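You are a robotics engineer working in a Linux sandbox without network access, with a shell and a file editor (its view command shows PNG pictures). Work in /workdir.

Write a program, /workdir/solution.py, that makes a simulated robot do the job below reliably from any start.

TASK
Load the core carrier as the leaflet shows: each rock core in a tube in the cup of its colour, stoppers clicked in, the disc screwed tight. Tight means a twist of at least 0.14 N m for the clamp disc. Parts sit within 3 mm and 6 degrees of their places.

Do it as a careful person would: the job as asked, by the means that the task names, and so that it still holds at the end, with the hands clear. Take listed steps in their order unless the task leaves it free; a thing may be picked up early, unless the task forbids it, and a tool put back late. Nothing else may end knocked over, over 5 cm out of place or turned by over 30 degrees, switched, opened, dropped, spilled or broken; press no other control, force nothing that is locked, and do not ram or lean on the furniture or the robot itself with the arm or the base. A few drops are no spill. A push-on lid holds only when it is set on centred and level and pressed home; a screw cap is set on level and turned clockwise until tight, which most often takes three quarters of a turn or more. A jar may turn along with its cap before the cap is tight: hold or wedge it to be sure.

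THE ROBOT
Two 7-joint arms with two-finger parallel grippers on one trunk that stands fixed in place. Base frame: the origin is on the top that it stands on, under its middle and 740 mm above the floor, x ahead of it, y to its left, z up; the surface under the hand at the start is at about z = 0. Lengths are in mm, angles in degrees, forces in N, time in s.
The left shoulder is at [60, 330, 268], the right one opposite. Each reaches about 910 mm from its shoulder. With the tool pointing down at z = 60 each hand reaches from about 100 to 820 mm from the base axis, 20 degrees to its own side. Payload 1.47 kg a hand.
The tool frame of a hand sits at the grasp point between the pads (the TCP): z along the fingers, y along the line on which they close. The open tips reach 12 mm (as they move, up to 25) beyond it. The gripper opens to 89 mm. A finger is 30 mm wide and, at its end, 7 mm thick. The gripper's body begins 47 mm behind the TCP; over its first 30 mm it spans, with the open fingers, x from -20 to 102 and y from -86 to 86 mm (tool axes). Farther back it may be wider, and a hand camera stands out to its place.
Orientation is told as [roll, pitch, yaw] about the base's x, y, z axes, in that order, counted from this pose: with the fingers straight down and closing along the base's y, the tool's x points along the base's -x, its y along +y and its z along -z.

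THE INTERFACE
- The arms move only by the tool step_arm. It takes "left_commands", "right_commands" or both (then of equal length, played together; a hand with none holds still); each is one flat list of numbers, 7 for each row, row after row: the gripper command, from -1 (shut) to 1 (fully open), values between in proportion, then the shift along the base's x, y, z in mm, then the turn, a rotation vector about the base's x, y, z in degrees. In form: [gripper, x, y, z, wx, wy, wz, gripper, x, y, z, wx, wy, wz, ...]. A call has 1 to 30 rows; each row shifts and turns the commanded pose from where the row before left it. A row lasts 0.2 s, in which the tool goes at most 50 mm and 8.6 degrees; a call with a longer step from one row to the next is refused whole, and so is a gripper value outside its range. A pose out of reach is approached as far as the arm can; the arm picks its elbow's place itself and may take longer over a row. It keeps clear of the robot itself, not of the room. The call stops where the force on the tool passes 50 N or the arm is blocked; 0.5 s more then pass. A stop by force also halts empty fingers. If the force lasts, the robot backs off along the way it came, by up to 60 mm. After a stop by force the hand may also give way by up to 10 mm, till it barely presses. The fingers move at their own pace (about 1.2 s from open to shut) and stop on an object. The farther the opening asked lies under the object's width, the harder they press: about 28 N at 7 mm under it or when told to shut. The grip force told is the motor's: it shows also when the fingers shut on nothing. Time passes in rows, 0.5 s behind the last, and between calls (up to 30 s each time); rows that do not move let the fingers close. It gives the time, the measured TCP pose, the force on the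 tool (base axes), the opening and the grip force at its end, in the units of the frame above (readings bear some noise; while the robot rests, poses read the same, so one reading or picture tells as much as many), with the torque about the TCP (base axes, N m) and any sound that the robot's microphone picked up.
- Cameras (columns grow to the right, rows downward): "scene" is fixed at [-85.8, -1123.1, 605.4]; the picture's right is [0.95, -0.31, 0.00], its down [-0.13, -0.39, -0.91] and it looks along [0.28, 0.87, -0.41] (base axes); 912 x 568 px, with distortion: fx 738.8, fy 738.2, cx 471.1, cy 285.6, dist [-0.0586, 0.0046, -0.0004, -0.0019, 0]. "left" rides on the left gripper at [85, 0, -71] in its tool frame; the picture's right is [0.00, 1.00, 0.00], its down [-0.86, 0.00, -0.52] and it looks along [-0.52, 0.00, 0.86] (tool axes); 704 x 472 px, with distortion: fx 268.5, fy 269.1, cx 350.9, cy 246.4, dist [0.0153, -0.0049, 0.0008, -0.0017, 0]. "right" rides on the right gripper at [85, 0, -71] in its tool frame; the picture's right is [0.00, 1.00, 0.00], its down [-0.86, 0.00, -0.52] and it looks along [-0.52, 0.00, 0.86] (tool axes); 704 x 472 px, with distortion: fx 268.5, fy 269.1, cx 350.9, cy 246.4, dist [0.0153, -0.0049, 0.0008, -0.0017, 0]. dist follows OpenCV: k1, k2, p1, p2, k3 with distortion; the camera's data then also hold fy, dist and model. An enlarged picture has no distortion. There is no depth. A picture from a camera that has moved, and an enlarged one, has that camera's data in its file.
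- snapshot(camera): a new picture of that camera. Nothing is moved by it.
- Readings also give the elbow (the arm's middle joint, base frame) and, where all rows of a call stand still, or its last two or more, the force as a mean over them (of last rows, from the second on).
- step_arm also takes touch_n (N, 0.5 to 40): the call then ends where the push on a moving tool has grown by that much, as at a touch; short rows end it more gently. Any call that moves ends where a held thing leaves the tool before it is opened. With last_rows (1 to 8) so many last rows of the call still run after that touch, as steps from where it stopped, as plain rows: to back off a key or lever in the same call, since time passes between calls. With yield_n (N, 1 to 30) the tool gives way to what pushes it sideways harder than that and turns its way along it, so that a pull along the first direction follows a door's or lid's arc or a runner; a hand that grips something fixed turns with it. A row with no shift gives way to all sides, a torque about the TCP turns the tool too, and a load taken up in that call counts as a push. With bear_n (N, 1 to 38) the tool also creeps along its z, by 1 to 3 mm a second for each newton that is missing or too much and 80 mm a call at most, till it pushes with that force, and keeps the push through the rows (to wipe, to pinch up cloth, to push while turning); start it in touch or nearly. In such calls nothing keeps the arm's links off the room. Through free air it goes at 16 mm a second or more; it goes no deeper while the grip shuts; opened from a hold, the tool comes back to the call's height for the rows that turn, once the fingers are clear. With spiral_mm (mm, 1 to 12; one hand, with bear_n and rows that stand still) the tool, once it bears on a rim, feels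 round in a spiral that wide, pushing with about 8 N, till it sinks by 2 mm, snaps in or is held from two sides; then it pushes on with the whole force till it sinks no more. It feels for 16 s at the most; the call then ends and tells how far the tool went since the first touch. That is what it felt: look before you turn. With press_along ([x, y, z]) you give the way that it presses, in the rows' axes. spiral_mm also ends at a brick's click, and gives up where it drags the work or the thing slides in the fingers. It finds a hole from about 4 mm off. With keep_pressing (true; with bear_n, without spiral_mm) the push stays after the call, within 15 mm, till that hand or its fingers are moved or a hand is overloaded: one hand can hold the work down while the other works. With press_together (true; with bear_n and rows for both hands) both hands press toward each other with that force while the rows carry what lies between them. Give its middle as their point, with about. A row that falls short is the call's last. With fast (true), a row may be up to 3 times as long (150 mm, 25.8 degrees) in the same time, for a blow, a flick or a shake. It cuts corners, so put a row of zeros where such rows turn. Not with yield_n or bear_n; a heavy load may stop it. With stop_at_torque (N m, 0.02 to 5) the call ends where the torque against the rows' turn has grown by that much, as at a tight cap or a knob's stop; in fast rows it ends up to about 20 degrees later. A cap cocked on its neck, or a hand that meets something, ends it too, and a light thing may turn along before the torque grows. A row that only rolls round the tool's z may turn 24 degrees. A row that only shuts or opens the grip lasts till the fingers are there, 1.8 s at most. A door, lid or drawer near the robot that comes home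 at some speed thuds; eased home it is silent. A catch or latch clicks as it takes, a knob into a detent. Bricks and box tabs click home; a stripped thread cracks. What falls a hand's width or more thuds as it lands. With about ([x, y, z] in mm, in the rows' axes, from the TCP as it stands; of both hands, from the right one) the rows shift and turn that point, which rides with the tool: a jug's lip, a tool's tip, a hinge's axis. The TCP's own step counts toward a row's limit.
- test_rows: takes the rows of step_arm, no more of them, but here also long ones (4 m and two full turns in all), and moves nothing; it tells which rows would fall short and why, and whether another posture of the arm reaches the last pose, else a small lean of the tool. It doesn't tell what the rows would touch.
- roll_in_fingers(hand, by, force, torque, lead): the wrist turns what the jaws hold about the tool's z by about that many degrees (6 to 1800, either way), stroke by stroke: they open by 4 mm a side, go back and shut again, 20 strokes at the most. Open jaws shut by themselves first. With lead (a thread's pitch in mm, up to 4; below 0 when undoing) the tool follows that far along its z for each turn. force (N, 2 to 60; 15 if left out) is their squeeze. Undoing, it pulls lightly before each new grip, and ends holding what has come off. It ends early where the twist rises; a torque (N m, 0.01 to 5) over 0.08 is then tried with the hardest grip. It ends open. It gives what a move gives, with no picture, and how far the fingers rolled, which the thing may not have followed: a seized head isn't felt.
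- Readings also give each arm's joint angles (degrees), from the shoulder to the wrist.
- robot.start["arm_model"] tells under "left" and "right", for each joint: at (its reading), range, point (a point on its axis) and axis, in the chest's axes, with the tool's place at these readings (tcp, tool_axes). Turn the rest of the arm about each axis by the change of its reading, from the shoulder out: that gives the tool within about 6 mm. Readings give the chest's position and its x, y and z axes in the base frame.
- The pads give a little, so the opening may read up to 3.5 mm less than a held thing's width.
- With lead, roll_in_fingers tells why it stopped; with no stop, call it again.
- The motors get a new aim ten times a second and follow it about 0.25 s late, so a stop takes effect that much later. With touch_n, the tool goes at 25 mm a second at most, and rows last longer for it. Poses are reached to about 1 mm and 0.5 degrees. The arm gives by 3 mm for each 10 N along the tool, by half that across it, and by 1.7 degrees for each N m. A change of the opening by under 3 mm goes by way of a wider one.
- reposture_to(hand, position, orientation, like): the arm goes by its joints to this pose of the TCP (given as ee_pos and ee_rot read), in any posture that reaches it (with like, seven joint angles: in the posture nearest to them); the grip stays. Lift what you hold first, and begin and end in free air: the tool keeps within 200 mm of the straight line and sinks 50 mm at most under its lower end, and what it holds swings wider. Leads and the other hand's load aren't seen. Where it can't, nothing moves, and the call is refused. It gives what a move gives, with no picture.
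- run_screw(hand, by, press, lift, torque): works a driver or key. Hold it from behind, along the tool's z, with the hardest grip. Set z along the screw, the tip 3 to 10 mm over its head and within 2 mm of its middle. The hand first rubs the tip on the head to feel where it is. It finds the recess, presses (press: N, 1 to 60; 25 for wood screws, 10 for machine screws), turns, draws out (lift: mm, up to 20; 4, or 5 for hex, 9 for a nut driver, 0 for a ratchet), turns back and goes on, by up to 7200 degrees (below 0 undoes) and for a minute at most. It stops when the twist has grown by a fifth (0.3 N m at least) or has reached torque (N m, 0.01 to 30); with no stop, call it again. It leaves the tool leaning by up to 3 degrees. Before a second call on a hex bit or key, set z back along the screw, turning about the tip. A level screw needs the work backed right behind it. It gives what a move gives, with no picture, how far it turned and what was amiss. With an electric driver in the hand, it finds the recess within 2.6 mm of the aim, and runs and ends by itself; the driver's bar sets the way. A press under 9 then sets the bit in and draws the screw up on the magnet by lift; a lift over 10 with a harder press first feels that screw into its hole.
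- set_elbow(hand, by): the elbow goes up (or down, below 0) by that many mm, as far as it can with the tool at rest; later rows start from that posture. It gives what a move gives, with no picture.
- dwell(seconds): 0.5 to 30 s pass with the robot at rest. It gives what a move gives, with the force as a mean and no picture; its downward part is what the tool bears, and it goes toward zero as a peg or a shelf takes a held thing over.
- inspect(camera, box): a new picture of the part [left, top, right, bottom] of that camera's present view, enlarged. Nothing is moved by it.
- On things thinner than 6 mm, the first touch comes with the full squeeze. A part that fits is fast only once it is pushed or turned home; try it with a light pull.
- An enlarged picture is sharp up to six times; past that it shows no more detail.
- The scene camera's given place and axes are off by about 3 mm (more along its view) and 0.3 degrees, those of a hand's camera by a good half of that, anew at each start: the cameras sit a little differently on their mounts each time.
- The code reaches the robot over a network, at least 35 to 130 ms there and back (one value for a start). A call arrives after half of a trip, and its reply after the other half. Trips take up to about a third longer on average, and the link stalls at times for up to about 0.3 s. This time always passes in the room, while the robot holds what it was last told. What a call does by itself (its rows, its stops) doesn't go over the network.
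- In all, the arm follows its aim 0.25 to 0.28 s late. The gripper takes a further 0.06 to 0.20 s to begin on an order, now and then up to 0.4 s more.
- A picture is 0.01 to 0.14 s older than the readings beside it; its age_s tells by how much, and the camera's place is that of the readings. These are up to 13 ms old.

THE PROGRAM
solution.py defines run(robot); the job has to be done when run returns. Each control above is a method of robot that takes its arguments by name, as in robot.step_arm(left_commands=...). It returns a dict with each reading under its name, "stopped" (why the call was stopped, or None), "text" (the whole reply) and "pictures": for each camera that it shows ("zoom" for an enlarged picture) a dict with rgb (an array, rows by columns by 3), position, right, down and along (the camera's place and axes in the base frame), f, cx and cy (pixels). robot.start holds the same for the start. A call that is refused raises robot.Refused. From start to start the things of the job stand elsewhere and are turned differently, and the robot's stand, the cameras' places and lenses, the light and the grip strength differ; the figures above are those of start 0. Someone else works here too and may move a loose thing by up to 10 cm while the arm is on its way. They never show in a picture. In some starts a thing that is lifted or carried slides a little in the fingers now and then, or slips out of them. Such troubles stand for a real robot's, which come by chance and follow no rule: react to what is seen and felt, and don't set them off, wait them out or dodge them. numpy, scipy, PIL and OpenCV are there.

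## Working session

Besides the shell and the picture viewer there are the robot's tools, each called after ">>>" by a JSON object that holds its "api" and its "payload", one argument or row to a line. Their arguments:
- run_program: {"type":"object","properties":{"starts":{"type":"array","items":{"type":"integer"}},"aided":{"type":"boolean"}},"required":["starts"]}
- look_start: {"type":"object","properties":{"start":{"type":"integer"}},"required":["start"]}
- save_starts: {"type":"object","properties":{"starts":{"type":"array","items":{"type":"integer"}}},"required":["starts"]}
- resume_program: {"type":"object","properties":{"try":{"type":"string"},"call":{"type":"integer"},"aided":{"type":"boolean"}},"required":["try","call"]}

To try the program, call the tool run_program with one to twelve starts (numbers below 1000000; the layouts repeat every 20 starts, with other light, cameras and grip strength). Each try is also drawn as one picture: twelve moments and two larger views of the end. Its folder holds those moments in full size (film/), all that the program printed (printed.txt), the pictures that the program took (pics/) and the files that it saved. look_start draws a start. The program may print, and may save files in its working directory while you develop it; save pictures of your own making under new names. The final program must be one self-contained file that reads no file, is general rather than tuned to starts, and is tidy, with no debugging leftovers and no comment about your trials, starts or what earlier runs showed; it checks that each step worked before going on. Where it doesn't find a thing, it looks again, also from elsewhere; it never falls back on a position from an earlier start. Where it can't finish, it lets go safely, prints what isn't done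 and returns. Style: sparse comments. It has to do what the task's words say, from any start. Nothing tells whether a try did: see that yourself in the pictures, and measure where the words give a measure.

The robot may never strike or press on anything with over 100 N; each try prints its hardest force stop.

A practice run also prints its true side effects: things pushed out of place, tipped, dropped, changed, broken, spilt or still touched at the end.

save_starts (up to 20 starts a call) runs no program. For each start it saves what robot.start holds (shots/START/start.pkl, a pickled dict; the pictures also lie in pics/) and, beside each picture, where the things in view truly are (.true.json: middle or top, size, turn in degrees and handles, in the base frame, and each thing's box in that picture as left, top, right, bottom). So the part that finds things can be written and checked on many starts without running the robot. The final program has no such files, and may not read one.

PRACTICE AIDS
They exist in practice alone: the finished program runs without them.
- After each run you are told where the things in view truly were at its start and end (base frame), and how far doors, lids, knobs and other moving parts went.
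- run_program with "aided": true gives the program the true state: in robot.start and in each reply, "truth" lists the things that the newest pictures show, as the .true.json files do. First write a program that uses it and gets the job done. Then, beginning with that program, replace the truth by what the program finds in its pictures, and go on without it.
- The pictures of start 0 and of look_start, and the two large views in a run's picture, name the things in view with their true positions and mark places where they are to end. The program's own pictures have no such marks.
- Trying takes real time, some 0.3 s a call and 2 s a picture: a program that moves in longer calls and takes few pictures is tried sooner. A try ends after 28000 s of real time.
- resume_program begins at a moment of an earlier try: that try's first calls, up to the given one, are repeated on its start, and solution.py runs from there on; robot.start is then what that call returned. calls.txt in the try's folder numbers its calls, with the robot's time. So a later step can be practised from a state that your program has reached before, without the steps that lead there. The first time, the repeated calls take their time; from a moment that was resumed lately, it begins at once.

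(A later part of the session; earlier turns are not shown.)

```bash
cd /workdir && md5sum solution.py final_5.py
cat > chk3.py <<'E'
import cv2,glob,os,numpy as np
def zooms(n): return sorted(glob.glob(f'runs/063_start{n}/pics/*zoom.png'),key=lambda f:int(os.path.basename(f).split('_')[0]))
def plate(f):
    a=cv2.imread(f).astype(float)+4
    return (np.log(a[...,0]/a[...,2])<0.25).mean()
rows=[]
for n in (143,147,149,150):
    fs=zooms(n); ims=[]
    for f in fs[-5::-4][:8][::-1]:
        a=cv2.resize(cv2.imread(f),(300,200),interpolation=cv2.INTER_AREA); cv2.putText(a,f'{n} '+os.path.basename(f)[:3],(5,20),0,0.6,(255,255,255),2); ims.append(a)
    rows+= [np.hstack(ims[:4]),np.hstack(ims[4:])]
cv2.imwrite('pics/z3.png',np.vstack(rows))
E
python chk3.py
```

```text
700cead40e41dc1f2d58ac9f5e3c5385  solution.py
700cead40e41dc1f2d58ac9f5e3c5385  final_5.py
```

View /workdir/pics/z3.png

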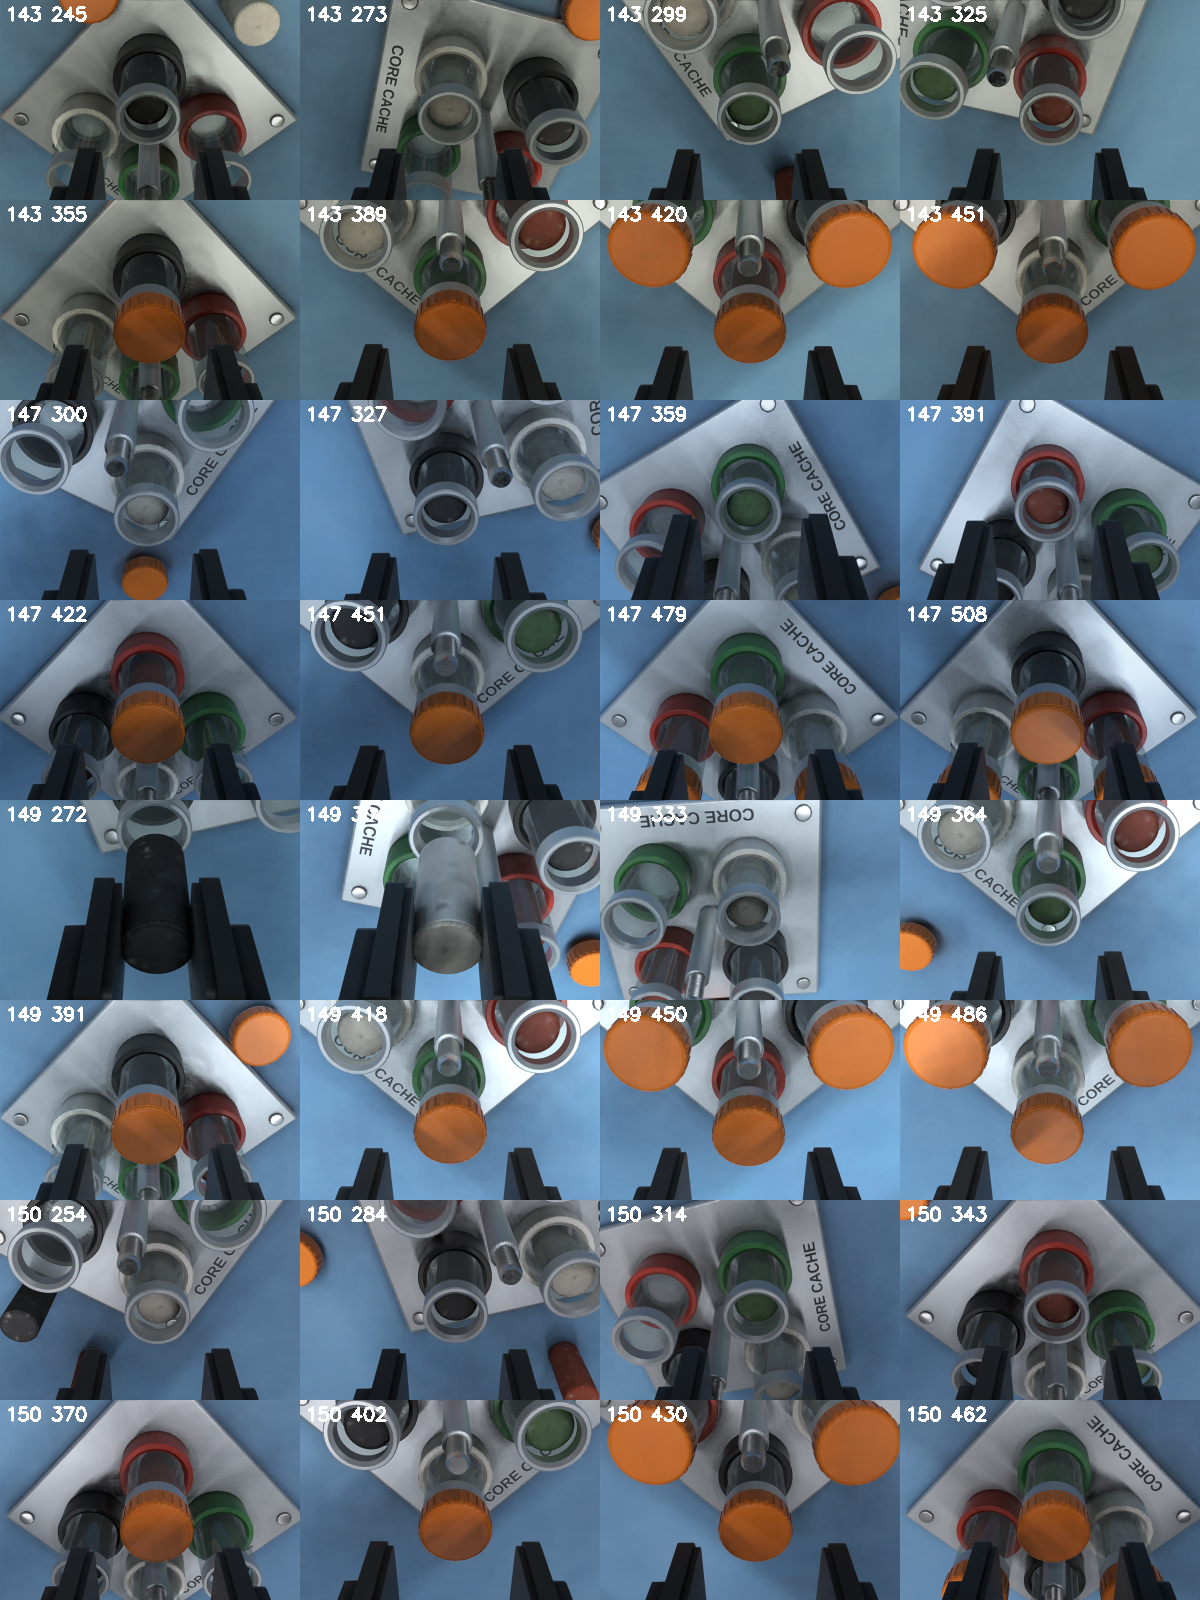

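```bash
cd /workdir; cmp solution.py runs/063_start158/solution.py && cmp solution.py runs/062_start132/solution.py && echo "same file as tried"; grep -n -i -E "dev_|# DEV|truth|open\(|pickle|json|trial|sleep" solution.py; awk 'length>120' solution.py | wc -l; grep -n "^import\|^from" solution.py; sed -n '/def screw/,/does not come tight/p' solution.py; tail -6 solution.py
```

```text
same file as tried
0
2:import copy
3:from dataclasses import dataclass, field, replace
4:from itertools import islice, product
6:import cv2
7:import numpy as np
8:from scipy import ndimage, optimize
9:from scipy.spatial import ConvexHull
10:from scipy.spatial.transform import Rotation
    def screw(self, arm):
        for _ in range(4):
            reply = self.rig.call("roll_in_fingers", hand=arm.side, by=720, force=20, torque=0.22, lead=1.5)
            if "torque asked" in (reply["stopped"] or ""):
                return
        raise Trouble("the disc does not come tight")

def run(robot):
    job = Job(robot)
    job.work()
    job.withdraw()
    print("Not done: " + ", ".join(job.undone()) if job.undone() else "The carrier is loaded and clamped.")
```

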